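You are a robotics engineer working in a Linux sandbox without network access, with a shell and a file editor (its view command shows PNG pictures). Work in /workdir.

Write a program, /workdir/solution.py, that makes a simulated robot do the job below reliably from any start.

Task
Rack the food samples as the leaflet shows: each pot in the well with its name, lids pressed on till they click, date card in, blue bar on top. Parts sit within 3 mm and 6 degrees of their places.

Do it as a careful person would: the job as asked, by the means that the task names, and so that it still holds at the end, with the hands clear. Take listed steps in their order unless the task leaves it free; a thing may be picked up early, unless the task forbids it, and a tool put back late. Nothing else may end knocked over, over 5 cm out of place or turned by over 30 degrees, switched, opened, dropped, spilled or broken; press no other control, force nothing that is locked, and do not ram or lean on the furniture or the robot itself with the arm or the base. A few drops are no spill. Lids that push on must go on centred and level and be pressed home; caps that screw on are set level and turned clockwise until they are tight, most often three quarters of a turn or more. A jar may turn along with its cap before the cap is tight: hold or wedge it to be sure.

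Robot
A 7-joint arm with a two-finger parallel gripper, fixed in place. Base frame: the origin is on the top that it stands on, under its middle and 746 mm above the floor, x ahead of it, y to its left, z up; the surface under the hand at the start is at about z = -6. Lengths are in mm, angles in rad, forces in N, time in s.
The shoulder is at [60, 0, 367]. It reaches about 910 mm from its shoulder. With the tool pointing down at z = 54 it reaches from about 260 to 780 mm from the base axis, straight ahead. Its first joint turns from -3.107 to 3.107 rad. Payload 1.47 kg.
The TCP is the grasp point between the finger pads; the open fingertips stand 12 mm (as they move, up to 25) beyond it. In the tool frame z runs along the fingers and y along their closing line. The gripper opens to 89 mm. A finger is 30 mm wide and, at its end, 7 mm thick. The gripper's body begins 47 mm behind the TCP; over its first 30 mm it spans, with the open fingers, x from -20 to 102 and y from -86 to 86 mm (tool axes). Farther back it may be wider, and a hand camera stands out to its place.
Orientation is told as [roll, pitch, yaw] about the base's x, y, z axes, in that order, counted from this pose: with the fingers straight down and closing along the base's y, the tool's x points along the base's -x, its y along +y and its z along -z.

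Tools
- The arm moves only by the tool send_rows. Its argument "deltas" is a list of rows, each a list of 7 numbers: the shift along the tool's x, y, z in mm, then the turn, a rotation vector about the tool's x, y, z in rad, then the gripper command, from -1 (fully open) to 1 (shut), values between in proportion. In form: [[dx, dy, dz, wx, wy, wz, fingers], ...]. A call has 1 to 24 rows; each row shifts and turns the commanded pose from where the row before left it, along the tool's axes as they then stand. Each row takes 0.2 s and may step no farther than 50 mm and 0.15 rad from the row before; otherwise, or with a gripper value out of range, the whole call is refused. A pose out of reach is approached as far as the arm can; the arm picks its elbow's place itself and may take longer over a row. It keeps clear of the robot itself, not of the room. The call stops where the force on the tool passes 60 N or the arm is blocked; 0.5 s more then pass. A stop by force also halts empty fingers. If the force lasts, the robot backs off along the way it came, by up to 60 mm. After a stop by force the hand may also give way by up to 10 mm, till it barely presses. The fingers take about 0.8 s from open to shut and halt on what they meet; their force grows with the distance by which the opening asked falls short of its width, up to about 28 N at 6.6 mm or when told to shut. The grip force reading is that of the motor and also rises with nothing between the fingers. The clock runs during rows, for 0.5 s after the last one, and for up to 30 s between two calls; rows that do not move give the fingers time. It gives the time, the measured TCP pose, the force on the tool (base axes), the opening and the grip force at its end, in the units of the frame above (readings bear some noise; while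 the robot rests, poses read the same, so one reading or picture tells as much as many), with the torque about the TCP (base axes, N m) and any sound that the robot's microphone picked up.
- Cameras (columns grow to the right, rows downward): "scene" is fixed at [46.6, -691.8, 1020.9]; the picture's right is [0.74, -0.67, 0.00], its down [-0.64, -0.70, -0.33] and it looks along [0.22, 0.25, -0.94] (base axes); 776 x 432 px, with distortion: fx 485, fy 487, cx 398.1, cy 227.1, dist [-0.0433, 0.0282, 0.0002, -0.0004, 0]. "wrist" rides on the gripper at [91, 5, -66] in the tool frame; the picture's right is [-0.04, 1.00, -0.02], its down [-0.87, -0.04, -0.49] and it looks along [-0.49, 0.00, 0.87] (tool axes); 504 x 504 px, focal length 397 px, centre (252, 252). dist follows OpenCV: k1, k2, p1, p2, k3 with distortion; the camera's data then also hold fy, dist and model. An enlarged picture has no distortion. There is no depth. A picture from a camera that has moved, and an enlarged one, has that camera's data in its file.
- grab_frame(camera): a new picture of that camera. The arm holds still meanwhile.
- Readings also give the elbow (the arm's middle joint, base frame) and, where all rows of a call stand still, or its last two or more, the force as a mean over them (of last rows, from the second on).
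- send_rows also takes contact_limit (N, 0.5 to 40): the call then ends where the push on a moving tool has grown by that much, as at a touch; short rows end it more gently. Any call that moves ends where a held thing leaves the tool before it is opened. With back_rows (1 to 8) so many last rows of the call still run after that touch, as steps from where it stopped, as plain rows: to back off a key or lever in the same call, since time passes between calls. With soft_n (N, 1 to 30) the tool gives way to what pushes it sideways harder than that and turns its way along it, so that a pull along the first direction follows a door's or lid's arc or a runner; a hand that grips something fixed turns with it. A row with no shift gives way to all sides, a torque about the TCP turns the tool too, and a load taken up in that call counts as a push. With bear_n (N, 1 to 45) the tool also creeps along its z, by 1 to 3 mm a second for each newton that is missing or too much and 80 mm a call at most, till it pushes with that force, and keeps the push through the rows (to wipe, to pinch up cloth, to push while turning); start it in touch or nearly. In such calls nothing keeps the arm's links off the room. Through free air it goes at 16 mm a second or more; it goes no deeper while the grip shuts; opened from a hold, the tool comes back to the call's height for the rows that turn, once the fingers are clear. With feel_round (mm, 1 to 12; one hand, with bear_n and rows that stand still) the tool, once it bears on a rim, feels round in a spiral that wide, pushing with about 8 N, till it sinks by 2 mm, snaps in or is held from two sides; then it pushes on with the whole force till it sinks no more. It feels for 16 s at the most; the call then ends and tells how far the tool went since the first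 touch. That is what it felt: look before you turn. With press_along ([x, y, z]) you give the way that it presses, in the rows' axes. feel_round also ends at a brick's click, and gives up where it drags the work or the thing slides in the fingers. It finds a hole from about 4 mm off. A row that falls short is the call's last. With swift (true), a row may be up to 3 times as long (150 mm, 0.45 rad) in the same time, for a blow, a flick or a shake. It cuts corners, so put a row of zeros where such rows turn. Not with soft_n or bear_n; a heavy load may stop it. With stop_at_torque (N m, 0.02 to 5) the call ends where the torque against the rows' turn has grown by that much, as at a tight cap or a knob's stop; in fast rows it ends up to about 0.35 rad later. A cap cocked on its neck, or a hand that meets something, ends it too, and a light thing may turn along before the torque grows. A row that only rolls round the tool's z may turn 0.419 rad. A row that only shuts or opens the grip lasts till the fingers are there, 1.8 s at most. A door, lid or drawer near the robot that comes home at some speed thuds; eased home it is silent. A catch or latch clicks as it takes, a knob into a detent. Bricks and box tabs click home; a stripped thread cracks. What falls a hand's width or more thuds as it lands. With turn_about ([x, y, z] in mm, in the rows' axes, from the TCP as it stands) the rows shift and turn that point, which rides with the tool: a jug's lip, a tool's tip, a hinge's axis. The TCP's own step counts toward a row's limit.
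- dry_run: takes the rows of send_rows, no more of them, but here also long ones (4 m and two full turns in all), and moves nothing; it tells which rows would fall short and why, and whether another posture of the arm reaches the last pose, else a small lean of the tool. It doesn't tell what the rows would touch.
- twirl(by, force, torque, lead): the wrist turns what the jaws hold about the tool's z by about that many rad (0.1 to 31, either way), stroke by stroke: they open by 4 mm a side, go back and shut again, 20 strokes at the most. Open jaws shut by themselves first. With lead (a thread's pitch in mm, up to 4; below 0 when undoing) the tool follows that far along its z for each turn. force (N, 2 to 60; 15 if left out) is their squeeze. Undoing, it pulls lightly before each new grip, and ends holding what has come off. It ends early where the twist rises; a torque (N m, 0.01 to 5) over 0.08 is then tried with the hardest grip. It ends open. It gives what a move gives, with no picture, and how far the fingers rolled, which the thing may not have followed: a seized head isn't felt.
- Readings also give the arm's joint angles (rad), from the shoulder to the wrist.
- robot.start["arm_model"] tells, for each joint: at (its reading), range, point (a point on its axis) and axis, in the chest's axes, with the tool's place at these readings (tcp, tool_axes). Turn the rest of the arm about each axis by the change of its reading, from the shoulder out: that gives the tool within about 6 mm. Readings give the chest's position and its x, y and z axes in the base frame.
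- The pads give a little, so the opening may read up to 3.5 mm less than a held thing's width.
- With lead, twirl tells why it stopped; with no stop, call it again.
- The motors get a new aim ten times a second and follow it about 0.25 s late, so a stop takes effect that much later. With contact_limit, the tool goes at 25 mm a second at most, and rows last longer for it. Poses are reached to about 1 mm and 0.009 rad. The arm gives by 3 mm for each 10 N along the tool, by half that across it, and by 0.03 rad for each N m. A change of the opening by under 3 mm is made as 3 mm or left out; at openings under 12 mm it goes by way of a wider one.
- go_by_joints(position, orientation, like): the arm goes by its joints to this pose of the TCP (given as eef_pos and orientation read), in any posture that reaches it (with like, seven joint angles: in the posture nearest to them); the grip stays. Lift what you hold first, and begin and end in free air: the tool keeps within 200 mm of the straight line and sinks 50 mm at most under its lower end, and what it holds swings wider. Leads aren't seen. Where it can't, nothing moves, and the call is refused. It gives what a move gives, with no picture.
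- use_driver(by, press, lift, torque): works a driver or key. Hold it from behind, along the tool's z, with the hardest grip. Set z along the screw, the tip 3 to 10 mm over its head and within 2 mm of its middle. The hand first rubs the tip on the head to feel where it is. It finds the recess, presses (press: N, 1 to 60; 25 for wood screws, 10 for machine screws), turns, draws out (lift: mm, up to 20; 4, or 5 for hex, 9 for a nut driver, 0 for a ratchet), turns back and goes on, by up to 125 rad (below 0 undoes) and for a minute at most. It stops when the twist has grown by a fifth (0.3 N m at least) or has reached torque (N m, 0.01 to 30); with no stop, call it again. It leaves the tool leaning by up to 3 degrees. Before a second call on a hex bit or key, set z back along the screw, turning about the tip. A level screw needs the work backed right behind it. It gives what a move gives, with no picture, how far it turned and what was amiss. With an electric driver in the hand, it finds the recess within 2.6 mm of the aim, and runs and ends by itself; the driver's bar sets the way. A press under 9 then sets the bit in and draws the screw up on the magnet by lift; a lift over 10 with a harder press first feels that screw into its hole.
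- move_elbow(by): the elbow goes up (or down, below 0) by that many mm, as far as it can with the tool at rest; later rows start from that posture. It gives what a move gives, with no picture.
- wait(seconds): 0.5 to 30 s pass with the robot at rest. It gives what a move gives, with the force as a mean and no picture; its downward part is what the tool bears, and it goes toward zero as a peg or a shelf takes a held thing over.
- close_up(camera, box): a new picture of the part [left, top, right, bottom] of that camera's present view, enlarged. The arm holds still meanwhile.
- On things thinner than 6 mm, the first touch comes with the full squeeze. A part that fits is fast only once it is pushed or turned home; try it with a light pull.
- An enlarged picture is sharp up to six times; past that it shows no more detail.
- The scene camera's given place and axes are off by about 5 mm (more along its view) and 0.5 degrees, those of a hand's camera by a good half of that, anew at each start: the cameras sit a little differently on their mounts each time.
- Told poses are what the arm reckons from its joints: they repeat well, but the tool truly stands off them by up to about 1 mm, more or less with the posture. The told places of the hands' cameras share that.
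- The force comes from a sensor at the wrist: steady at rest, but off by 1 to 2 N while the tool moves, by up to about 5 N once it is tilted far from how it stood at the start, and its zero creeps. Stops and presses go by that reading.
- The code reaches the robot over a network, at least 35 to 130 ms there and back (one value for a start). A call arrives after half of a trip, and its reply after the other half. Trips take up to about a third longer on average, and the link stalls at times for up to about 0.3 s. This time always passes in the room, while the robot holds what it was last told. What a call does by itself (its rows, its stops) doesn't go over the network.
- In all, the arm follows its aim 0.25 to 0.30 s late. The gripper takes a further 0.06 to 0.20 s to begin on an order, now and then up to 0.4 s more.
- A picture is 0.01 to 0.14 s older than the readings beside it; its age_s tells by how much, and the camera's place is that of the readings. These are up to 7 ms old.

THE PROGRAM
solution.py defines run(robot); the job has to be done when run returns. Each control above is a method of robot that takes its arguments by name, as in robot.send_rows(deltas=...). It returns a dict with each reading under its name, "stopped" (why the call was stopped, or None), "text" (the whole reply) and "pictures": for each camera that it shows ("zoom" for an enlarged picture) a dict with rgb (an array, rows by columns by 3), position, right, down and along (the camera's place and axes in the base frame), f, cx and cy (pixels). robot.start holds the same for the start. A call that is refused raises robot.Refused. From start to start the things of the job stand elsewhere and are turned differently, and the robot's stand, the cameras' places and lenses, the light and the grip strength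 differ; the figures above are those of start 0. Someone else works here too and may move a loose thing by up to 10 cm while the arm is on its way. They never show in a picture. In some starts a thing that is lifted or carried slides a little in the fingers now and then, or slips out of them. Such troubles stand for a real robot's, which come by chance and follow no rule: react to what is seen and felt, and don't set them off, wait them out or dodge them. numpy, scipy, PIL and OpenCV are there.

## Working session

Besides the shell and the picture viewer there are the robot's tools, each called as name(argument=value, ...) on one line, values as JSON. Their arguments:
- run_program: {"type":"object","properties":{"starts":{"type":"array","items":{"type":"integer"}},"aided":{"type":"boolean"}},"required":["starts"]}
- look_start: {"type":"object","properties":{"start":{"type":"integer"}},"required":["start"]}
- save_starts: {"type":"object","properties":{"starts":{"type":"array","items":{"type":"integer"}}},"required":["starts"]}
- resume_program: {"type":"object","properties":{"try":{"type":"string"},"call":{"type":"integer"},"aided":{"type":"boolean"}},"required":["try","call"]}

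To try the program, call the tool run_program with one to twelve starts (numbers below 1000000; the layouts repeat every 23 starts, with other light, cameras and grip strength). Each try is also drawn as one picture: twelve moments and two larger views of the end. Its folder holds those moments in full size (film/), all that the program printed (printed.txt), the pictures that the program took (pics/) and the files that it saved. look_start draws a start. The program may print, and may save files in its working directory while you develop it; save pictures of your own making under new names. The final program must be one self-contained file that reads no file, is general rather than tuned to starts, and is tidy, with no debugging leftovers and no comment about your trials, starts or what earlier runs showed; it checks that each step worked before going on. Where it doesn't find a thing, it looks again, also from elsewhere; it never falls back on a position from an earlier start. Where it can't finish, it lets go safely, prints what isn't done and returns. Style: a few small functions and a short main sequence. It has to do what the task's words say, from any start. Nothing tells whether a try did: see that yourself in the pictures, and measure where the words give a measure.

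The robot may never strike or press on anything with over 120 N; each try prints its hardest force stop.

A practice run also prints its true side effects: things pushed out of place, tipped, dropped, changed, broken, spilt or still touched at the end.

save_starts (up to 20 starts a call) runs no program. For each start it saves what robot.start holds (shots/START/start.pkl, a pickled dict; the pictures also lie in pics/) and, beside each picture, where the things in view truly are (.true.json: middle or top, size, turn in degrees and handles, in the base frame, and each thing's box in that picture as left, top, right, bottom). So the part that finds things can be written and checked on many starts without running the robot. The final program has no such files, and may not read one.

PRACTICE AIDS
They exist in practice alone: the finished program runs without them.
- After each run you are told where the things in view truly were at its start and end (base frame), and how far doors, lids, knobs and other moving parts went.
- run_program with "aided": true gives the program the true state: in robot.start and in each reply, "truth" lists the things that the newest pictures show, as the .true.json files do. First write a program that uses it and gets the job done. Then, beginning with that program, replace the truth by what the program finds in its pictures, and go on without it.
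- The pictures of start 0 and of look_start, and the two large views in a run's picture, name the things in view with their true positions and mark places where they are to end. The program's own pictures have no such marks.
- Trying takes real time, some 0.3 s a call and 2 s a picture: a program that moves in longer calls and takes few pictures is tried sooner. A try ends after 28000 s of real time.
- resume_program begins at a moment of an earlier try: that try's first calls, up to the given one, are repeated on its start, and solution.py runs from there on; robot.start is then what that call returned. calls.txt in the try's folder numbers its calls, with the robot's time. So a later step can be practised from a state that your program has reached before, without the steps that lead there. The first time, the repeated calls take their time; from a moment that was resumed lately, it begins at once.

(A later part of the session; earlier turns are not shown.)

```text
truly, at the start (base frame, mm): sample rack middle [327.0, -359.0, 43.0], turned -87.0 degrees; stew sample pot middle [229.0, -58.0, 27.0], turned -132.0 degrees; rice sample pot middle [150.0, -342.0, 27.0], turned -62.0 degrees; peas sample pot middle [401.0, -66.0, 27.0], turned 85.0 degrees; beetroot sample pot middle [475.0, -236.0, 27.0], turned 18.0 degrees; custard sample pot middle [532.0, -45.0, 27.0], turned 148.0 degrees; date card middle [470.0, -372.0, 58.0], turned -81.0 degrees; keeper bar middle [90.0, -404.0, 14.0], turned -93.0 degrees; pot lid middle [452.0, -505.0, 6.0], turned 72.0 degrees; pot lid middle [390.0, -692.0, 6.0], turned -29.0 degrees; pot lid middle [216.0, -705.0, 6.0], turned 169.0 degrees; pot lid middle [207.0, -631.0, 6.0], turned -100.0 degrees; pot lid middle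 [432.0, -572.0, 6.0], turned -106.0 degrees; card stand middle [473.0, -372.0, 11.0], turned -81.0 degrees; leaflet middle [621.0, -324.0, 131.0], turned -90.0 degrees
truly, at the end (base frame, mm): sample rack middle [327.0, -359.0, 43.0], turned -87.0 degrees; stew sample pot middle [229.0, -58.0, 27.0], turned -132.0 degrees; rice sample pot middle [150.0, -342.0, 27.0], turned -62.0 degrees; peas sample pot middle [401.0, -66.0, 27.0], turned 85.0 degrees; beetroot sample pot middle [475.0, -236.0, 27.0], turned 18.0 degrees; custard sample pot middle [532.0, -45.0, 27.0], turned 148.0 degrees; date card middle [470.0, -372.0, 58.0], turned -81.0 degrees; keeper bar middle [90.0, -404.0, 14.0], turned -93.0 degrees; pot lid middle [452.0, -505.0, 6.0], turned 72.0 degrees; pot lid middle [390.0, -692.0, 6.0], turned -29.0 degrees; pot lid middle [216.0, -705.0, 6.0], turned 169.0 degrees; pot lid middle [207.0, -631.0, 6.0], turned -100.0 degrees; pot lid middle [432.0, -572.0, 6.0], turned -106.0 degrees; leaflet middle [621.0, -324.0, 131.0], turned -90.0 degrees; card stand middle [473.0, -372.0, 11.0], turned -81.0 degrees
off [ 284.3 -350.3  323.1   -0.9    0.6] [ 284.8 -349.8  322.6] [-0.394, -0.62, -0.716, 2.744, -0.855, 0.367, 0.527] None
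off [ 281.8 -352.1  373.    -0.9    0.6] [ 281.7 -352.   372.7] [-0.33, -0.754, -0.686, 2.658, -0.785, 0.576, 0.471] None
refused [ 139.2 -383.7  495.4   -1.3    0.5] it found no way there; nothing moved
off [ 139.2 -383.7  495.4   -1.3    0.5] [ 139.2 -384.   495.6] [-0.41, -0.941, -0.607, 2.321, -0.71, 1.162, 0.459] None
off [ 388.8 -597.1  489.6   -1.     0.7] [ 389.  -597.1  488.4] [-0.684, 0.218, -0.435, 1.656, 0.255, 0.559, -0.232] None
refused [ 2.053e+02 -7.393e+02  2.400e+02 -1.400e+00  1.000e-01] it found no way there; nothing moved
pot lid the hand did not arrive (None) [-1.342, 1.197, -0.168, 0.424, 0.168, 1.456, -0.155] [ 2.0531e+02 -7.3931e+02  1.1480e+02 -1.3500e+00  5.0000e-02]
off [ 432.1 -340.9  192.3   -3.4    0. ] [ 431.4 -341.4  191.9] [-0.457, 0.311, -0.298, 2.077, 0.129, 0.775, 2.601] None
off [ 436.5 -222.8  134.1   -3.     0. ] [ 436.5 -222.6  133.4] [-0.017, 0.288, -0.499, 2.358, 0.267, 0.55, 2.286] None
off [ 2.726e+02 -9.180e+01  2.400e+02 -3.000e-01 -1.000e-01] [272.1 -91.7 240.3] [-1.236, -0.888, 0.817, 2.796, 0.579, 1.265, -0.599] None
off [ 2.726e+02 -9.180e+01  1.274e+02 -3.000e-01 -1.000e-01] [272.2 -91.6 127.3] [0.367, -0.333, -0.897, 2.937, -0.494, 0.632, 0.279] None
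off [ 2.726e+02 -9.180e+01  2.400e+02 -3.000e-01 -1.000e-01] [272.8 -91.2 239.9] [-1.234, -0.89, 0.819, 2.796, 0.581, 1.264, -0.597] None
off [360.3 -65.9 240.   -2.7   0. ] [360.3 -65.8 240.2] [-1.009, -0.609, 0.796, 2.704, 0.52, 0.96, 2.061] None
off [360.3 -65.9 134.1  -2.7   0. ] [360.1 -65.7 133.7] [-0.728, -0.112, 0.546, 2.826, 0.133, 0.417, 2.388] None
off [360.3 -65.9 240.   -2.7  -0. ] [360.9 -66.  240. ] [-1.009, -0.606, 0.792, 2.704, 0.52, 0.958, 2.059] None
off [491.5 -48.8 134.1  -2.6   0. ] [491.4 -49.  133.4] [0.426, 0.279, -0.52, 2.375, 0.271, 0.538, 2.283] None

start 5: the program ran to its end; ended at 120 s after 93 calls; force stops 0; side effects: none; picture: runs/011_start5/film.png
truly, at the start (base frame, mm): sample rack middle [401.0, 309.0, 45.0], turned 0.0 degrees; stew sample pot middle [76.0, 441.0, 28.0], turned 107.0 degrees; rice sample pot middle [262.0, 126.0, 28.0], turned -66.0 degrees; peas sample pot middle [7.0, 400.0, 28.0], turned -22.0 degrees; beetroot sample pot middle [156.0, 400.0, 28.0], turned 92.0 degrees; custard sample pot middle [68.0, 256.0, 28.0], turned -39.0 degrees; date card middle [467.0, 441.0, 61.0], turned 4.0 degrees; keeper bar middle [419.0, 207.0, 14.0], turned 2.0 degrees; pot lid middle [656.0, 277.0, 5.0], turned 21.0 degrees; pot lid middle [793.0, 384.0, 5.0], turned 36.0 degrees; pot lid middle [660.0, 412.0, 5.0], turned -68.0 degrees; pot lid middle [395.0, 58.0, 5.0], turned -109.0 degrees; pot lid middle [673.0, 71.0, 5.0], turned -150.0 degrees
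truly, at the end (base frame, mm): sample rack middle [401.0, 309.0, 45.0], turned 0.0 degrees; stew sample pot middle [76.0, 441.0, 28.0], turned 107.0 degrees; rice sample pot middle [262.0, 126.0, 28.0], turned -66.0 degrees; peas sample pot middle [7.0, 400.0, 28.0], turned -22.0 degrees; beetroot sample pot middle [156.0, 400.0, 28.0], turned 92.0 degrees; custard sample pot middle [68.0, 256.0, 28.0], turned -39.0 degrees; date card middle [467.0, 441.0, 61.0], turned 4.0 degrees; keeper bar middle [419.0, 207.0, 14.0], turned 2.0 degrees; pot lid middle [656.0, 277.0, 5.0], turned 21.0 degrees; pot lid middle [793.0, 384.0, 5.0], turned 36.0 degrees; pot lid middle [660.0, 412.0, 5.0], turned -68.0 degrees; pot lid middle [395.0, 58.0, 5.0], turned -109.0 degrees; pot lid middle [673.0, 71.0, 5.0], turned -150.0 degrees; leaflet middle [332.0, 612.0, 141.0], turned 4.0 degrees
.5] [354.4 290.5 380. ] [1.491, -0.674, -0.62, 2.529, -0.637, 0.794, 0.524] None
off [6.502e+02 1.693e+02 5.002e+02 2.000e-01 5.000e-01] [650.2 167.2 500.5] [0.421, 0.11, -0.15, 1.592, 0.007, 0.969, 0.03] None
off [4.026e+02 2.110e+02 3.179e+02 1.600e+00 3.000e-01] [402.4 210.9 317.5] [0.04, -0.314, 0.353, 2.409, 0.476, 0.977, -1.48] None
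off [4.026e+02 2.110e+02 3.179e+02 1.600e+00 3.000e-01] [402.8 211.1 317.7] [0.04, -0.312, 0.353, 2.407, 0.475, 0.979, -1.477] None
off [4.026e+02 2.110e+02 3.179e+02 1.600e+00 3.000e-01] [402.7 211.1 317.7] [0.04, -0.312, 0.353, 2.407, 0.476, 0.979, -1.477] None
refused [265.2 140.6 240.    0.6   0. ] it found no way there; nothing moved
off [265.2 140.6 240.    0.6   0. ] [266.  140.6 239.8] [-0.024, -0.852, 0.646, 2.876, 0.548, 1.07, -0.405] None
refused [265.2 140.6 152.1   0.6   0. ] it found no way there; nothing moved
off [265.2 140.6 152.1   0.6   0. ] [265.7 141.2 152.1] [-0.061, -0.52, 0.845, 2.983, 0.686, 0.634, -0.426] None
refused [265.2 140.6 240.    0.6   0. ] it found no way there; nothing moved
off [265.2 140.6 240.    0.6   0. ] [265.1 140.5 239.9] [-0.028, -0.859, 0.649, 2.876, 0.553, 1.075, -0.41] None
refused [670.7 401.6 240.   -1.6   0. ] it found no way there; nothing moved
pot lid the hand did not arrive (None) [-2.421, -1.286, 2.246, 0.365, 0.846, 1.616, 1.948] [670.71 401.56 129.05  -1.57   0.  ]
off [472.5 421.2 240.   -1.9   0. ] [472.7 420.8 240.2] [1.021, 0.496, -0.274, 1.648, 0.148, 1.019, 2.58] None
off [472.5 421.2 213.4  -1.9   0. ] [472.6 421.3 213.2] [1.016, 0.531, -0.264, 1.672, 0.159, 0.962, 2.571] None
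off [170.  394.6 152.1  -1.2   0. ] [169.3 394.8 152.1] [1.906, 0.157, -0.592, 2.461, 0.164, 0.56, 2.344] None
off [170.  394.6 240.   -1.2  -0. ] [169.8 394.6 240.8] [0.878, -0.084, 0.417, 2.395, 0.052, 0.826, 2.423] None
off [ 90.7 438.5 240.   -1.    0. ] [ 89.8 438.2 240. ] [0.974, 0.016, 0.529, 2.293, -0.01, 0.831, 2.477] None
off [ 90.7 438.5 152.1  -1.    0. ] [ 90.8 437.8 151.5] [1.803, 0.215, -0.297, 2.36, 0.115, 0.579, 2.381] None
off [ 57.6 266.8 240.    1.5   0. ] [ 57.3 266.2 239.8] [0.663, -0.953, 0.904, 2.798, 0.766, 1.185, -0.586] None
off [ 57.6 266.8 152.1   1.5   0. ] [ 57.2 266.4 152.3] [0.665, -0.564, 1.105, 2.902, 0.833, 0.702, -0.536] None
off [ 57.6 266.8 240.    1.5   0. ] [ 57.5 266.9 240.7] [0.661, -0.955, 0.904, 2.794, 0.763, 1.187, -0.583] None
off [ 11.2 385.7 152.1   4.2   0. ] [ 10.9 385.4 152.2] [1.073, 0.087, 0.614, 2.541, -0.103, 0.532, -2.426] None

start 6: the program ran to its end; ended at 123 s after 96 calls; force stops 0; side effects: none; picture: runs/011_start6/film.png
truly, at the start (base frame, mm): sample rack middle [237.0, -252.0, 44.0], turned -96.0 degrees; stew sample pot middle [426.0, -89.0, 28.0], turned 170.0 degrees; rice sample pot middle [478.0, -8.0, 28.0], turned 13.0 degrees; peas sample pot middle [424.0, 86.0, 28.0], turned -63.0 degrees; beetroot sample pot middle [179.0, 42.0, 28.0], turned -109.0 degrees; date card middle [346.0, -331.0, 59.0], turned -84.0 degrees; keeper bar middle [131.0, -202.0, 15.0], turned -104.0 degrees; pot lid middle [81.0, -449.0, 6.0], turned -81.0 degrees; pot lid middle [151.0, -478.0, 6.0], turned 0.0 degrees; pot lid middle [-10.0, -569.0, 6.0], turned -121.0 degrees; pot lid middle [51.0, -266.0, 6.0], turned 68.0 degrees; pot lid middle [340.0, -465.0, 6.0],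 turned 144.0 degrees; leaflet middle [544.0, -320.0, 134.0], turned -105.0 degrees; card stand middle [343.0, -332.0, 12.0], turned -84.0 degrees
truly, at the end (base frame, mm): sample rack middle [237.0, -252.0, 44.0], turned -96.0 degrees; stew sample pot middle [426.0, -89.0, 28.0], turned 170.0 degrees; rice sample pot middle [478.0, -8.0, 28.0], turned 13.0 degrees; peas sample pot middle [424.0, 86.0, 28.0], turned -63.0 degrees; beetroot sample pot middle [179.0, 42.0, 28.0], turned -109.0 degrees; custard sample pot middle [291.0, 267.0, 28.0], turned -128.0 degrees; date card middle [346.0, -331.0, 59.0], turned -84.0 degrees; keeper bar middle [131.0, -202.0, 15.0], turned -104.0 degrees; pot lid middle [81.0, -449.0, 6.0], turned -81.0 degrees; pot lid middle [151.0, -478.0, 6.0], turned 0.0 degrees; pot lid middle [-10.0, -569.0, 6.0], turned -121.0 degrees; pot lid middle [51.0, -266.0, 6.0], turned 68.0 degrees; pot lid middle [340.0, -465.0, 6.0], turned 144.0 degrees
refused [ 231.9 -199.8  329.9   -1.     0.5] it found no way there; nothing moved
off [ 231.9 -199.8  329.9   -1.     0.5] [ 231.7 -199.1  329.6] [-0.389, -1.403, -0.375, 3.028, -0.653, 1.077, 0.607] None
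off [ 181.  -277.5  226.8   -3.1    0. ] [ 181.1 -277.4  226.6] [-2.047, -0.658, 0.908, 2.73, 0.628, 0.96, 1.408] None
off [ 242.2 -190.7  226.8    1.1    0. ] [ 242.5 -190.7  226.9] [0.145, -0.981, -0.969, 2.819, -0.833, 1.182, -1.283] None
refused [ 233.9 -198.4  379.8   -1.     0.5] it found no way there; nothing moved
off [ 233.9 -198.4  379.8   -1.     0.5] [ 233.6 -197.8  380.4] [-0.389, -1.346, -0.264, 2.887, -0.52, 1.147, 0.557] None
off [ 3.471e+02 -5.072e+02  4.996e+02 -1.100e+00  5.000e-01] [ 348.1 -505.5  500. ] [-0.962, -0.03, -0.077, 1.777, -0.056, 0.883, 0.103] None
off [  98.2 -464.6  128.8   -1.5    0. ] [  97.9 -464.6  128.4] [-1.143, 0.354, -0.339, 2.251, 0.22, 0.569, -0.122] None
off [ 317.4 -337.8  209.8   -3.5    0. ] [ 317.4 -338.   209.4] [-0.532, 0.035, -0.389, 2.374, 0.026, 0.738, 2.595] None
off [ 417.4 -110.6  240.    -2.7    0. ] [ 417.5 -110.3  240. ] [-0.688, -0.208, 0.387, 2.515, 0.099, 0.824, 2.361] None
off [ 417.4 -110.6  240.    -2.7   -0. ] [ 417.  -110.6  240.7] [-0.709, -0.216, 0.405, 2.522, 0.119, 0.817, 2.344] None
off [454.9 -10.9 240.    2.5   0. ] [454.9 -11.1 240.1] [0.466, -0.14, -0.492, 2.445, -0.086, 0.822, -2.442] None
off [454.9 -10.9 150.8   2.5   0. ] [455.2 -11.7 150.3] [-0.525, 0.106, 0.487, 2.519, -0.096, 0.531, -2.44] None
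off [454.9 -10.9 240.    2.5  -0. ] [454.8 -10.5 240.1] [0.518, -0.147, -0.538, 2.449, -0.106, 0.819, -2.424] None
off [402.4  77.4 240.    2.7   0. ] [402.2  77.4 240.2] [0.97, -0.372, -0.742, 2.587, -0.333, 0.859, -2.248] None
off [402.4  77.4 150.8   2.7   0. ] [402.   77.4 150.4] [0.51, -0.031, -0.29, 2.674, -0.017, 0.501, -2.496] None
off [402.4  77.4 240.    2.7  -0. ] [402.5  77.6 240.2] [0.976, -0.372, -0.749, 2.585, -0.333, 0.859, -2.246] None
refused [227.7  76.7 240.    0.3  -0.3] it found no way there; nothing moved
off [227.7  76.7 137.7   0.3  -0.3] [227.4  76.7 137.9] [-0.321, -0.375, 0.827, 2.922, 0.391, 0.888, -0.23] None
refused [227.7  76.7 240.    0.3  -0.3] it found no way there; nothing moved
off [227.7  76.7 240.    0.3  -0.3] [228.3  76.7 240.9] [-0.236, -0.735, 0.625, 2.791, 0.354, 1.37, -0.297] None

start 8: the program ran to its end; ended at 110 s after 92 calls; force stops 0; side effects: none; picture: runs/011_start8/film.png
truly, at the start (base frame, mm): sample rack middle [212.0, -384.0, 41.0], turned -92.0 degrees; stew sample pot middle [316.0, -280.0, 25.0], turned -164.0 degrees; rice sample pot middle [349.0, -50.0, 25.0], turned -113.0 degrees; peas sample pot middle [245.0, -121.0, 25.0], turned -75.0 degrees; beetroot sample pot middle [16.0, -421.0, 25.0], turned -119.0 degrees; custard sample pot middle [232.0, -61.0, 25.0], turned 145.0 degrees; date card middle [393.0, -532.0, 55.0], turned -63.0 degrees; keeper bar middle [107.0, -392.0, 14.0], turned -87.0 degrees; pot lid middle [102.0, -612.0, 5.0], turned -141.0 degrees; pot lid middle [175.0, -708.0, 5.0], turned -41.0 degrees; pot lid middle [37.0, -539.0, 5.0], turned 47.0 degrees; pot lid middle [241.0, -726.0, 5.0], turned -167.0 degrees; pot lid middle [353.0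, -672.0, 5.0], turned 23.0 degrees; card stand middle [390.0, -533.0, 10.0], turned -63.0 degrees; leaflet middle [514.0, -275.0, 125.0], turned -81.0 degrees
truly, at the end (base frame, mm): sample rack middle [212.0, -384.0, 41.0], turned -92.0 degrees; stew sample pot middle [316.0, -280.0, 25.0], turned -164.0 degrees; rice sample pot middle [349.0, -50.0, 25.0], turned -113.0 degrees; peas sample pot middle [245.0, -121.0, 25.0], turned -75.0 degrees; beetroot sample pot middle [16.0, -421.0, 25.0], turned -119.0 degrees; custard sample pot middle [232.0, -61.0, 25.0], turned 145.0 degrees; date card middle [393.0, -532.0, 55.0], turned -63.0 degrees; keeper bar middle [107.0, -392.0, 14.0], turned -87.0 degrees; pot lid middle [102.0, -612.0, 5.0], turned -141.0 degrees; pot lid middle [175.0, -708.0, 5.0], turned -41.0 degrees; pot lid middle [37.0, -539.0, 5.0], turned 47.0 degrees; pot lid middle [241.0, -726.0, 5.0], turned -167.0 degrees; pot lid middle [353.0, -672.0, 5.0], turned 23.0 degrees; leaflet middle [514.0, -275.0, 125.0], turned -81.0 degrees
off [ 211.6 -350.3  323.5   -1.2    0.6] [ 211.4 -350.2  323. ] [-0.559, -0.808, -0.682, 2.826, -1.023, 0.534, 0.756] None
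refused [ 212.5 -349.9  373.5   -1.2    0.6] it found no way there; nothing moved
off [ 212.5 -349.9  373.5   -1.2    0.6] [ 211.8 -350.4  373.6] [-1.484, -0.801, 0.351, 2.789, 0.459, 0.522, -0.286] None
refused [  78.1 -389.4  496.5   -1.6    0.5] it found no way there; nothing moved
off [  20.4 -459.7  131.4   -1.7    0. ] [  20.2 -460.5  131.7] [-1.22, 0.349, -0.426, 2.265, 0.262, 0.576, -0.169] None
off [ 1.704e+02 -3.767e+02  3.021e+02  1.000e-01  3.000e-01] [ 170.5 -376.1  301.9] [-1.874, -0.271, 0.414, 2.393, 0.478, 1.038, -1.78] None
off [ 1.704e+02 -3.767e+02  3.021e+02  1.000e-01  3.000e-01] [ 170.6 -376.5  302. ] [-1.819, -0.264, 0.363, 2.391, 0.461, 1.033, -1.766] None
off [ 1.704e+02 -3.767e+02  3.021e+02  1.000e-01  3.000e-01] [ 170.5 -376.3  301.9] [-1.751, -0.258, 0.298, 2.395, 0.442, 1.025, -1.751] None
refused [ 1.885e+02 -7.389e+02  2.400e+02 -1.400e+00  1.000e-01] it found no way there; nothing moved
pot lid the hand did not arrive (None) [-1.408, 1.197, 0.065, 0.426, -0.056, 1.456, -0.047] [ 1.8851e+02 -7.3891e+02  1.1316e+02 -1.4100e+00  5.0000e-02]
off [ 281.4 -134.8  240.    -0.6    0. ] [ 281.2 -133.9  240. ] [0.335, -0.967, -0.871, 2.82, -0.747, 1.192, 0.649] None
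off [ 281.4 -134.8  131.4   -0.6    0. ] [ 281.3 -134.7  131.2] [0.412, -0.471, -1.19, 2.929, -0.864, 0.585, 0.62] None
off [ 281.4 -134.8  240.    -0.6    0. ] [ 281.6 -135.2  240.2] [0.332, -0.967, -0.874, 2.819, -0.747, 1.189, 0.648] None
off [ 2.852e+02 -7.100e+01  2.400e+02 -3.000e-01 -1.000e-01] [285.  -70.8 239.7] [-1.168, -0.871, 0.833, 2.78, 0.597, 1.265, -0.504] None
off [ 2.852e+02 -7.100e+01  1.245e+02 -3.000e-01 -1.000e-01] [285.2 -71.3 124.5] [0.534, -0.318, -0.981, 2.922, -0.48, 0.611, 0.367] None
off [ 2.852e+02 -7.100e+01  2.400e+02 -3.000e-01 -1.000e-01] [284.9 -70.7 239.7] [-1.168, -0.866, 0.834, 2.779, 0.592, 1.265, -0.504] None
off [318.9 -74.7 240.   -2.7   0. ] [318.8 -74.4 240.1] [-0.883, -0.723, 0.621, 2.82, 0.476, 0.998, 2.009] None
off [318.9 -74.7 131.4  -2.7   0. ] [318.8 -74.9 131.3] [-1.03, -0.291, 0.89, 2.93, 0.534, 0.457, 2.023] None

start 10: the program ran to its end; ended at 110 s after 93 calls; force stops 0; side effects: none; picture: runs/011_start10/film.png
truly, at the start (base frame, mm): sample rack middle [466.0, -204.0, 35.0], turned -49.0 degrees; stew sample pot middle [286.0, 156.0, 19.0], turned 114.0 degrees; peas sample pot middle [278.0, -342.0, 19.0], turned 35.0 degrees; beetroot sample pot middle [195.0, -83.0, 19.0], turned -177.0 degrees; custard sample pot middle [179.0, -282.0, 19.0], turned -48.0 degrees; date card middle [656.0, -199.0, 48.0], turned -67.0 degrees; keeper bar middle [343.0, -263.0, 8.0], turned -42.0 degrees; pot lid middle [658.0, -423.0, 0.0], turned -50.0 degrees; pot lid middle [361.0, -379.0, 0.0], turned 57.0 degrees; pot lid middle [584.0, -115.0, 0.0], turned 169.0 degrees; pot lid middle [506.0, -548.0, 0.0], turned 149.0 degrees; pot lid middle [632.0, -488.0, 0.0], turned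 151.0 degrees; card stand middle [654.0, -200.0, 5.0], turned -67.0 degrees
truly, at the end (base frame, mm): sample rack middle [466.0, -204.0, 35.0], turned -49.0 degrees; stew sample pot middle [286.0, 156.0, 19.0], turned 114.0 degrees; rice sample pot middle [371.0, 6.0, 19.0], turned -39.0 degrees; peas sample pot middle [278.0, -342.0, 19.0], turned 35.0 degrees; beetroot sample pot middle [195.0, -83.0, 19.0], turned -177.0 degrees; custard sample pot middle [179.0, -282.0, 19.0], turned -48.0 degrees; date card middle [656.0, -199.0, 48.0], turned -67.0 degrees; keeper bar middle [343.0, -263.0, 8.0], turned -42.0 degrees; pot lid middle [658.0, -423.0, 0.0], turned -50.0 degrees; pot lid middle [361.0, -379.0, 0.0], turned 57.0 degrees; pot lid middle [584.0, -115.0, 0.0], turned 169.0 degrees; pot lid middle [506.0, -548.0, 0.0], turned 149.0 degrees; pot lid middle [632.0, -488.0, 0.0], turned 151.0 degrees; leaflet middle [618.0, 67.0, 117.0], turned -39.0 degrees
off [ 444.4 -170.3  323.7   -0.5    0.6] [ 444.9 -169.5  323.6] [0.157, -0.576, -0.646, 2.723, -0.925, 0.386, 0.731] None
off [ 445.8 -167.4  373.6   -0.5    0.6] [ 445.8 -167.7  373.5] [0.23, -0.696, -0.611, 2.641, -0.833, 0.592, 0.668] None
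refused [ 358.1 -259.7  493.8   -0.8    0.6] it found no way there; nothing moved
off [ 358.1 -259.7  493.8   -0.8    0.6] [ 358.5 -259.   494.1] [0.068, -0.867, -0.489, 2.386, -0.714, 1.051, 0.635] None
off [ 5.661e+02 -5.360e+01  4.933e+02 -2.000e-01  6.000e-01] [565.9 -53.4 493.2] [0.234, -0.353, -0.283, 2.157, -0.246, 0.714, 0.241] None
off [ 6.852e+02 -2.701e+02  4.896e+02 -5.000e-01  8.000e-01] [ 685.2 -270.1  489.5] [-0.798, 0.206, 0.433, 1.682, -0.239, 0.522, 0.215] None
off [ 304.1 -367.7  127.7   -1.     0. ] [ 303.9 -367.5  127.3] [-0.469, 0.316, -0.497, 2.346, 0.307, 0.539, -0.204] None
refused [ 6.829e+02 -4.305e+02  2.400e+02 -6.000e-01  1.000e-01] it found no way there; nothing moved
pot lid the hand did not arrive (None) [-0.625, 1.229, 0.058, 0.384, -0.065, 1.421, 0.084] [ 6.8288e+02 -4.3053e+02  1.1173e+02 -6.2000e-01  1.0000e-01]
off [ 2.517e+02 -1.082e+02  2.400e+02 -6.000e-01 -2.000e-01] [ 251.1 -107.9  239.8] [-1.363, -0.808, 0.813, 2.756, 0.508, 1.319, -0.454] None
off [ 2.517e+02 -1.082e+02  2.400e+02 -6.000e-01 -2.000e-01] [ 251.5 -108.1  240.1] [-1.367, -0.806, 0.817, 2.754, 0.51, 1.319, -0.456] None
off [349.5 -23.6 240.   -2.4   0. ] [349.6 -23.9 239.9] [-0.829, -0.681, 0.759, 2.756, 0.541, 0.988, 1.916] None
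off [349.5 -23.6 127.7  -2.4   0. ] [349.7 -23.6 127.7] [-1.028, -0.218, 1.065, 2.868, 0.469, 0.424, 2.023] None
off [349.5 -23.6 240.   -2.4  -0. ] [349.2 -23.6 239.9] [-0.82, -0.67, 0.747, 2.754, 0.531, 0.988, 1.92] None
refused [282.4 119.5 240.   -1.9   0. ] it found no way there; nothing moved
off [282.4 119.5 240.   -1.9   0. ] [282.2 119.6 240.3] [-0.059, -0.799, 0.579, 2.871, 0.473, 1.033, 2.005] None
refused [282.4 119.5 127.7  -1.9   0. ] it found no way there; nothing moved
off [282.4 119.5 127.7  -1.9   0. ] [282.  119.7 127.8] [-0.133, -0.321, 0.794, 2.99, 0.557, 0.442, 2.018] None

start 14: the program ran to its end; ended at 121 s after 95 calls; force stops 0; side effects: none; picture: runs/011_start14/film.png
truly, at the start (base frame, mm): sample rack middle [293.0, -312.0, 38.0], turned -89.0 degrees; stew sample pot middle [438.0, -221.0, 22.0], turned 104.0 degrees; rice sample pot middle [518.0, 15.0, 22.0], turned -86.0 degrees; peas sample pot middle [277.0, 141.0, 22.0], turned -96.0 degrees; custard sample pot middle [411.0, -19.0, 22.0], turned -134.0 degrees; date card middle [412.0, -468.0, 52.0], turned -107.0 degrees; keeper bar middle [194.0, -298.0, 10.0], turned -86.0 degrees; pot lid middle [93.0, -479.0, 1.0], turned 28.0 degrees; pot lid middle [268.0, -542.0, 1.0], turned 180.0 degrees; pot lid middle [142.0, -636.0, 1.0], turned -73.0 degrees; pot lid middle [260.0, -686.0, 1.0], turned 55.0 degrees; pot lid middle [443.0, -565.0, 1.0], turned -75.0 degrees; leaflet middle [566.0, -320.0, 124.0], turned -96.0 degrees
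truly, at the end (base frame, mm): sample rack middle [293.0, -312.0, 38.0], turned -89.0 degrees; stew sample pot middle [438.0, -221.0, 22.0], turned 104.0 degrees; rice sample pot middle [518.0, 15.0, 22.0], turned -86.0 degrees; peas sample pot middle [277.0, 141.0, 22.0], turned -96.0 degrees; beetroot sample pot middle [101.0, -150.0, 22.0], turned 148.0 degrees; custard sample pot middle [411.0, -19.0, 22.0], turned -134.0 degrees; date card middle [412.0, -468.0, 52.0], turned -107.0 degrees; keeper bar middle [194.0, -298.0, 10.0], turned -86.0 degrees; pot lid middle [93.0, -479.0, 1.0], turned 28.0 degrees; pot lid middle [268.0, -542.0, 1.0], turned 180.0 degrees; pot lid middle [142.0, -636.0, 1.0], turned -73.0 degrees; pot lid middle [260.0, -686.0, 1.0], turned 55.0 degrees; pot lid middle [443.0, -565.0, 1.0], turned -75.0 degrees
off [ 242.2 -290.5  334.4   -0.9    0.5] [ 242.2 -290.4  334.1] [-0.342, -0.99, -0.658, 2.796, -0.775, 0.848, 0.469] None
off [ 242.9 -296.6  234.6   -3.     0. ] [ 243.  -296.9  234.5] [-1.417, -0.29, 0.401, 2.604, 0.152, 0.813, 1.897] None
refused [ 239.4 -292.6  384.3   -0.9    0.5] it found no way there; nothing moved
off [ 239.4 -292.6  384.3   -0.9    0.5] [ 239.3 -292.3  384.6] [-1.492, -0.902, 0.365, 2.697, 0.517, 0.909, -0.501] None
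off [ 9.760e+01 -1.944e+02  2.400e+02 -1.300e+00 -2.000e-01] [  97.  -194.   239.3] [-2.271, -0.993, 0.867, 2.806, 0.585, 1.422, -0.656] None
off [  97.6 -194.4  144.    -1.3   -0.2] [  98.3 -194.7  144.1] [-0.44, -0.632, -1.101, 2.93, -0.723, 0.965, 0.478] None
refused [ 9.760e+01 -1.944e+02  2.400e+02 -1.300e+00 -2.000e-01] it found no way there; nothing moved
off [ 9.760e+01 -1.944e+02  2.400e+02 -1.300e+00 -2.000e-01] [  97.4 -193.6  240.1] [-0.433, -1.021, -0.88, 2.801, -0.627, 1.463, 0.569] None
off [ 404.3 -445.8  240.    -3.6    0. ] [ 404.6 -445.5  239.7] [-0.635, 0.414, -0.319, 1.775, 0.155, 0.977, 2.609] None
off [ 404.3 -445.8  209.    -3.6    0. ] [ 404.6 -446.5  208.8] [-0.604, 0.466, -0.354, 1.803, 0.202, 0.909, 2.576] None
off [ 425.9 -207.3  150.6   -3.     0. ] [ 425.9 -207.8  150.6] [0.089, 0.195, -0.59, 2.424, 0.197, 0.564, 2.368] None
off [394.  -12.3 240.   -2.6   0. ] [393.8 -12.8 240.1] [-0.745, -0.435, 0.707, 2.635, 0.36, 0.878, 2.231] None
off [394.  -12.3 150.6  -2.6   0. ] [393.8 -12.9 150.6] [-0.578, -0.093, 0.559, 2.731, 0.099, 0.492, 2.45] None
off [394.  -12.3 240.   -2.6  -0. ] [394.4 -12.8 239.8] [-0.744, -0.433, 0.707, 2.635, 0.36, 0.874, 2.239] None
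off [518.   33.3 240.    2.5   0. ] [518.3  32.8 240. ] [-0.293, 0.084, 0.368, 2.215, -0.038, 0.85, -2.431] None
off [518.   33.3 150.6   2.5   0. ] [518.   32.9 150.2] [-0.349, 0.288, 0.415, 2.276, -0.201, 0.613, -2.314] None
off [518.   33.3 240.    2.5  -0. ] [518.3  33.  240.3] [-0.197, 0.079, 0.272, 2.218, -0.03, 0.845, -2.438] None
refused [294.  134.1 240.    0.6   0. ] it found no way there; nothing moved
off [294.  134.1 240.    0.6   0. ] [294.1 134.  239.8] [-0.044, -0.702, 0.583, 2.822, 0.442, 0.983, -0.412] None
off [294.  134.1 150.6   0.6   0. ] [293.9 133.6 150. ] [-0.326, -0.468, 1.011, 2.906, 0.714, 0.628, -0.557] None

start 18: the program ran to its end; ended at 104 s after 92 calls; force stops 0; side effects: none; picture: runs/011_start18/film.png
truly, at the start (base frame, mm): sample rack middle [359.0, 291.0, 45.0], turned -98.0 degrees; stew sample pot middle [159.0, 392.0, 27.0], turned -52.0 degrees; rice sample pot middle [223.0, 503.0, 27.0], turned 63.0 degrees; peas sample pot middle [390.0, 725.0, 27.0], turned 124.0 degrees; beetroot sample pot middle [540.0, 485.0, 27.0], turned -12.0 degrees; custard sample pot middle [429.0, 562.0, 27.0], turned 179.0 degrees; date card middle [443.0, 100.0, 60.0], turned -110.0 degrees; keeper bar middle [241.0, 212.0, 14.0], turned -101.0 degrees; pot lid middle [159.0, 6.0, 5.0], turned -97.0 degrees; pot lid middle [324.0, -93.0, 5.0], turned -140.0 degrees; pot lid middle [474.0, 282.0, 5.0], turned 39.0 degrees; pot lid middle [338.0, 62.0, 5.0], turned -152.0 degrees; pot lid middle [128.0, 325.0, 5.0], turned -130.0 degrees; card stand middle [446.0, 99.0, 11.0], turned -110.0 degrees; leaflet middle [661.0, 285.0, 138.0], turned -101.0 degrees
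truly, at the end (base frame, mm): sample rack middle [359.0, 291.0, 45.0], turned -98.0 degrees; stew sample pot middle [159.0, 392.0, 27.0], turned -52.0 degrees; rice sample pot middle [223.0, 503.0, 27.0], turned 63.0 degrees; peas sample pot middle [390.0, 725.0, 27.0], turned 124.0 degrees; beetroot sample pot middle [540.0, 485.0, 27.0], turned -12.0 degrees; custard sample pot middle [429.0, 562.0, 27.0], turned 179.0 degrees; date card middle [443.0, 100.0, 60.0], turned -110.0 degrees; keeper bar middle [241.0, 212.0, 14.0], turned -101.0 degrees; pot lid middle [159.0, 6.0, 5.0], turned -97.0 degrees; pot lid middle [324.0, -93.0, 5.0], turned -140.0 degrees; pot lid middle [474.0, 282.0, 5.0], turned 39.0 degrees; pot lid middle [338.0, 62.0, 5.0], turned -152.0 degrees; pot lid middle [128.0, 325.0, 5.0], turned -130.0 degrees
off [323.1 279.8 323.1   0.8   0.6] [322.6 279.8 322.8] [0.216, -0.784, 0.689, 2.806, 0.883, 0.524, -0.562] None
off [321.5 281.4 373.1   0.8   0.6] [321.6 281.2 372.7] [0.166, -0.883, 0.627, 2.712, 0.787, 0.712, -0.51] None
off [459.7 548.3 490.    0.9   0.7] [459.  549.6 489.9] [0.667, 0.22, 0.316, 1.613, -0.162, 0.634, 0.14] None
off [ 3.568e+02 -9.540e+01  2.400e+02 -3.000e-01  0.000e+00] [356.9 -95.8 239.9] [-1.072, -0.572, 0.763, 2.698, 0.485, 0.934, -0.358] None
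off [ 3.568e+02 -9.540e+01  2.400e+02 -3.000e-01  0.000e+00] [356.4 -95.8 240. ] [-1.075, -0.572, 0.77, 2.697, 0.48, 0.937, -0.351] None
off [401.9  98.2 196.4   3.    0. ] [401.3  98.1 196.3] [0.92, -0.192, -0.656, 2.627, -0.187, 0.679, -2.541] None
off [401.9  98.2 240.    3.   -0. ] [401.6  98.7 240.5] [0.888, -0.312, -0.606, 2.573, -0.236, 0.843, -2.492] None
off [441.3 277.8 113.9   3.    0. ] [441.6 277.5 113.3] [0.316, 0.405, 0.304, 2.229, -0.234, 0.539, -2.204] None
off [ 2.933e+02  2.192e+02  3.048e+02 -2.000e-01  3.000e-01] [293.2 218.8 304.3] [1.618, -0.747, -0.607, 2.658, -0.759, 1.178, 1.642] None
off [ 2.933e+02  2.192e+02  3.048e+02 -2.000e-01  3.000e-01] [293.5 218.9 304.6] [1.616, -0.747, -0.607, 2.658, -0.759, 1.178, 1.641] None
off [ 2.933e+02  2.192e+02  3.048e+02 -2.000e-01  3.000e-01] [293.4 218.9 304.5] [1.616, -0.747, -0.607, 2.658, -0.759, 1.178, 1.641] None

start 22: the program ran to its end; ended at 107 s after 93 calls; force stops 0; side effects: none; picture: runs/011_start22/film.png
truly, at the start (base frame, mm): sample rack middle [558.0, -162.0, 38.0], turned -180.0 degrees; stew sample pot middle [828.0, 4.0, 20.0], turned -167.0 degrees; rice sample pot middle [609.0, -269.0, 20.0], turned 152.0 degrees; peas sample pot middle [721.0, 76.0, 20.0], turned -11.0 degrees; beetroot sample pot middle [830.0, -143.0, 20.0], turned -114.0 degrees; custard sample pot middle [848.0, -306.0, 20.0], turned 135.0 degrees; date card middle [443.0, -298.0, 53.0], turned -170.0 degrees; keeper bar middle [493.0, -24.0, 7.0], turned -164.0 degrees; pot lid middle [413.0, 56.0, -2.0], turned -111.0 degrees; pot lid middle [237.0, -387.0, -2.0], turned -95.0 degrees; pot lid middle [276.0, 52.0, -2.0], turned -32.0 degrees; pot lid middle [266.0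, -142.0, -2.0], turned 6.0 degrees; pot lid middle [196.0, -147.0, -2.0], turned 166.0 degrees
truly, at the end (base frame, mm): sample rack middle [558.0, -162.0, 38.0], turned -180.0 degrees; stew sample pot middle [828.0, 4.0, 20.0], turned -167.0 degrees; rice sample pot middle [609.0, -269.0, 20.0], turned 152.0 degrees; peas sample pot middle [721.0, 76.0, 20.0], turned -11.0 degrees; beetroot sample pot middle [830.0, -143.0, 20.0], turned -114.0 degrees; custard sample pot middle [848.0, -306.0, 20.0], turned 135.0 degrees; date card middle [443.0, -298.0, 53.0], turned -170.0 degrees; keeper bar middle [493.0, -24.0, 7.0], turned -164.0 degrees; pot lid middle [413.0, 56.0, -2.0], turned -111.0 degrees; pot lid middle [237.0, -387.0, -2.0], turned -95.0 degrees; pot lid middle [276.0, 52.0, -2.0], turned -32.0 degrees; pot lid middle [266.0, -142.0, -2.0], turned 6.0 degrees; pot lid middle [196.0, -147.0, -2.0], turned 166.0 degrees; card stand middle [443.0, -296.0, 3.0], turned -170.0 degrees
off [ 5.181e+02 -1.375e+02  3.290e+02 -3.000e-01  5.000e-01] [ 518.1 -137.9  328.3] [0.293, -0.293, -0.592, 2.484, -0.384, 0.431, 0.302] None
off [ 5.185e+02 -1.364e+02  3.790e+02 -3.000e-01  5.000e-01] [ 518.1 -136.5  379.2] [0.264, -0.367, -0.52, 2.391, -0.36, 0.6, 0.291] None
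off [ 6.988e+02 -2.085e+02  4.928e+02 -3.000e-01  7.000e-01] [ 699.3 -205.8  493. ] [-0.367, 0.199, 0.068, 1.6, -0.054, 0.684, 0.063] None
off [ 233.4 -371.7  240.     1.4    0. ] [ 233.3 -371.4  239.7] [-0.709, -0.084, -0.421, 2.396, -0.052, 0.82, -2.45] None
off [ 233.4 -371.7  119.9    1.4    0. ] [ 233.1 -371.8  120.1] [-1.74, 0.267, 0.569, 2.461, -0.314, 0.478, -2.264] None
off [ 233.4 -371.7  240.     1.4   -0. ] [ 233.8 -371.2  240.5] [-0.791, -0.08, -0.34, 2.393, -0.04, 0.826, -2.459] None
off [ 427.  -282.1  203.1    2.     0. ] [ 426.8 -282.5  203.1] [-0.942, 0.161, 0.29, 2.241, -0.066, 0.744, -2.644] None
off [ 427.  -282.1  240.     2.    -0. ] [ 426.6 -281.9  240.2] [-0.942, 0.089, 0.291, 2.208, -0.033, 0.846, -2.665] None
off [ 8.033e+02 -1.311e+02  1.394e+02 -2.000e-01  4.000e-01] [ 803.5 -132.5  141.4] [-0.169, 0.997, -0.009, 1.192, 0.003, 0.6, 0.012] None
refused [2.883e+02 6.190e+01 2.400e+02 2.000e-01 0.000e+00] it found no way there; nothing moved
off [2.883e+02 6.190e+01 1.199e+02 2.000e-01 0.000e+00] [288.2  62.  119.3] [1.168, -0.48, -1.194, 2.995, -0.963, 0.555, 0.672] None

start 44: the program ran to its end; ended at 110 s after 94 calls; force stops 0; side effects: none; picture: runs/011_start44/film.png
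truly, at the start (base frame, mm): sample rack middle [141.0, -383.0, 41.0], turned -95.0 degrees; stew sample pot middle [305.0, -363.0, 25.0], turned 144.0 degrees; rice sample pot middle [-32.0, -338.0, 25.0], turned -26.0 degrees; peas sample pot middle [257.0, -64.0, 25.0], turned -39.0 degrees; custard sample pot middle [306.0, -244.0, 25.0], turned 88.0 degrees; date card middle [282.0, -516.0, 55.0], turned -116.0 degrees; keeper bar middle [38.0, -354.0, 13.0], turned -92.0 degrees; pot lid middle [-90.0, -530.0, 5.0], turned 101.0 degrees; pot lid middle [154.0, -624.0, 5.0], turned 57.0 degrees; pot lid middle [-47.0, -687.0, 5.0], turned 87.0 degrees; pot lid middle [126.0, -709.0, 5.0], turned -144.0 degrees; pot lid middle [52.0, -596.0, 5.0], turned -63.0 degrees; card stand middle [284.0, -517.0, 10.0], turned -116.0 degrees
truly, at the end (base frame, mm): sample rack middle [141.0, -383.0, 41.0], turned -95.0 degrees; stew sample pot middle [305.0, -363.0, 25.0], turned 144.0 degrees; rice sample pot middle [-32.0, -338.0, 25.0], turned -26.0 degrees; peas sample pot middle [257.0, -64.0, 25.0], turned -39.0 degrees; beetroot sample pot middle [153.0, 24.0, 25.0], turned 83.0 degrees; custard sample pot middle [306.0, -244.0, 25.0], turned 88.0 degrees; date card middle [282.0, -516.0, 55.0], turned -116.0 degrees; keeper bar middle [38.0, -354.0, 13.0], turned -92.0 degrees; pot lid middle [-90.0, -530.0, 5.0], turned 101.0 degrees; pot lid middle [154.0, -624.0, 5.0], turned 57.0 degrees; pot lid middle [-47.0, -687.0, 5.0], turned 87.0 degrees; pot lid middle [126.0, -709.0, 5.0], turned -144.0 degrees; pot lid middle [52.0, -596.0, 5.0], turned -63.0 degrees; leaflet middle [458.0, -261.0, 125.0], turned -88.0 degrees
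refused [ 122.7 -341.9  329.1   -1.4    0.5] it found no way there; nothing moved
off [ 121.2 -342.2  379.1   -1.4    0.5] [ 120.9 -341.9  379.2] [-1.866, -0.902, 0.396, 2.716, 0.52, 0.857, -0.431] None
off [ 2.850e+01 -3.443e+02  3.152e+02 -3.200e+00  3.000e-01] [  28.7 -344.6  315. ] [-1.021, -0.421, -0.414, 2.457, -0.499, 1.187, 1.995] None
off [ 2.850e+01 -3.443e+02  3.152e+02 -3.200e+00  3.000e-01] [  28.7 -344.5  314.9] [-1.023, -0.421, -0.414, 2.457, -0.499, 1.187, 1.995] None
off [ 2.850e+01 -3.443e+02  3.152e+02  3.100e+00  3.000e-01] [  28.7 -344.5  314.9] [-1.023, -0.421, -0.414, 2.457, -0.499, 1.187, 1.995] None
off [ 269.2 -499.6  240.    -3.9    0. ] [ 269.3 -499.9  240.1] [-0.822, 0.351, -0.389, 1.876, 0.161, 0.942, 2.58] None
off [ 269.2 -499.6  205.    -3.9    0. ] [ 269.2 -499.7  204.8] [-0.827, 0.407, -0.38, 1.909, 0.192, 0.86, 2.557] None
off [ 291.8 -358.5  146.6   -3.2    0. ] [ 291.3 -359.3  146.6] [-0.552, 0.209, -0.435, 2.4, 0.164, 0.559, 2.11] None
off [ 292.8 -239.5  240.    -3.2    0. ] [ 292.6 -239.2  239.9] [-1.508, -0.442, 0.709, 2.641, 0.372, 0.874, 2.135] None
off [ 292.8 -239.5  146.6   -3.2    0. ] [ 292.9 -239.8  146.9] [-1.082, -0.07, 0.29, 2.735, 0.049, 0.475, 2.393] None
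off [ 292.8 -239.5  240.     3.1   -0. ] [ 293.1 -239.5  240.3] [-1.511, -0.435, 0.712, 2.634, 0.363, 0.88, 2.142] None
refused [243.1 -65.2 240.   -2.8   0. ] it found no way there; nothing moved
off [243.1 -65.2 240.   -2.8   0. ] [242.6 -65.8 239.6] [-1.176, -1.377, 0.806, 2.976, 0.792, 1.494, 1.754] None
refused [243.1 -65.2 146.6  -2.8   0. ] it found no way there; nothing moved
peas sample pot the hand did not arrive (None) [-1.166, -1.363, 0.838, 2.993, 0.822, 1.468, 1.758] [243.07 -65.18 146.65  -2.81   0.  ]
refused [243.2 -65.7 240.   -2.8  -0. ] it found no way there; nothing moved
off [243.2 -65.7 240.   -2.8  -0. ] [243.1 -65.3 239.6] [-1.162, -1.382, 0.808, 2.979, 0.792, 1.491, 1.766] None
```

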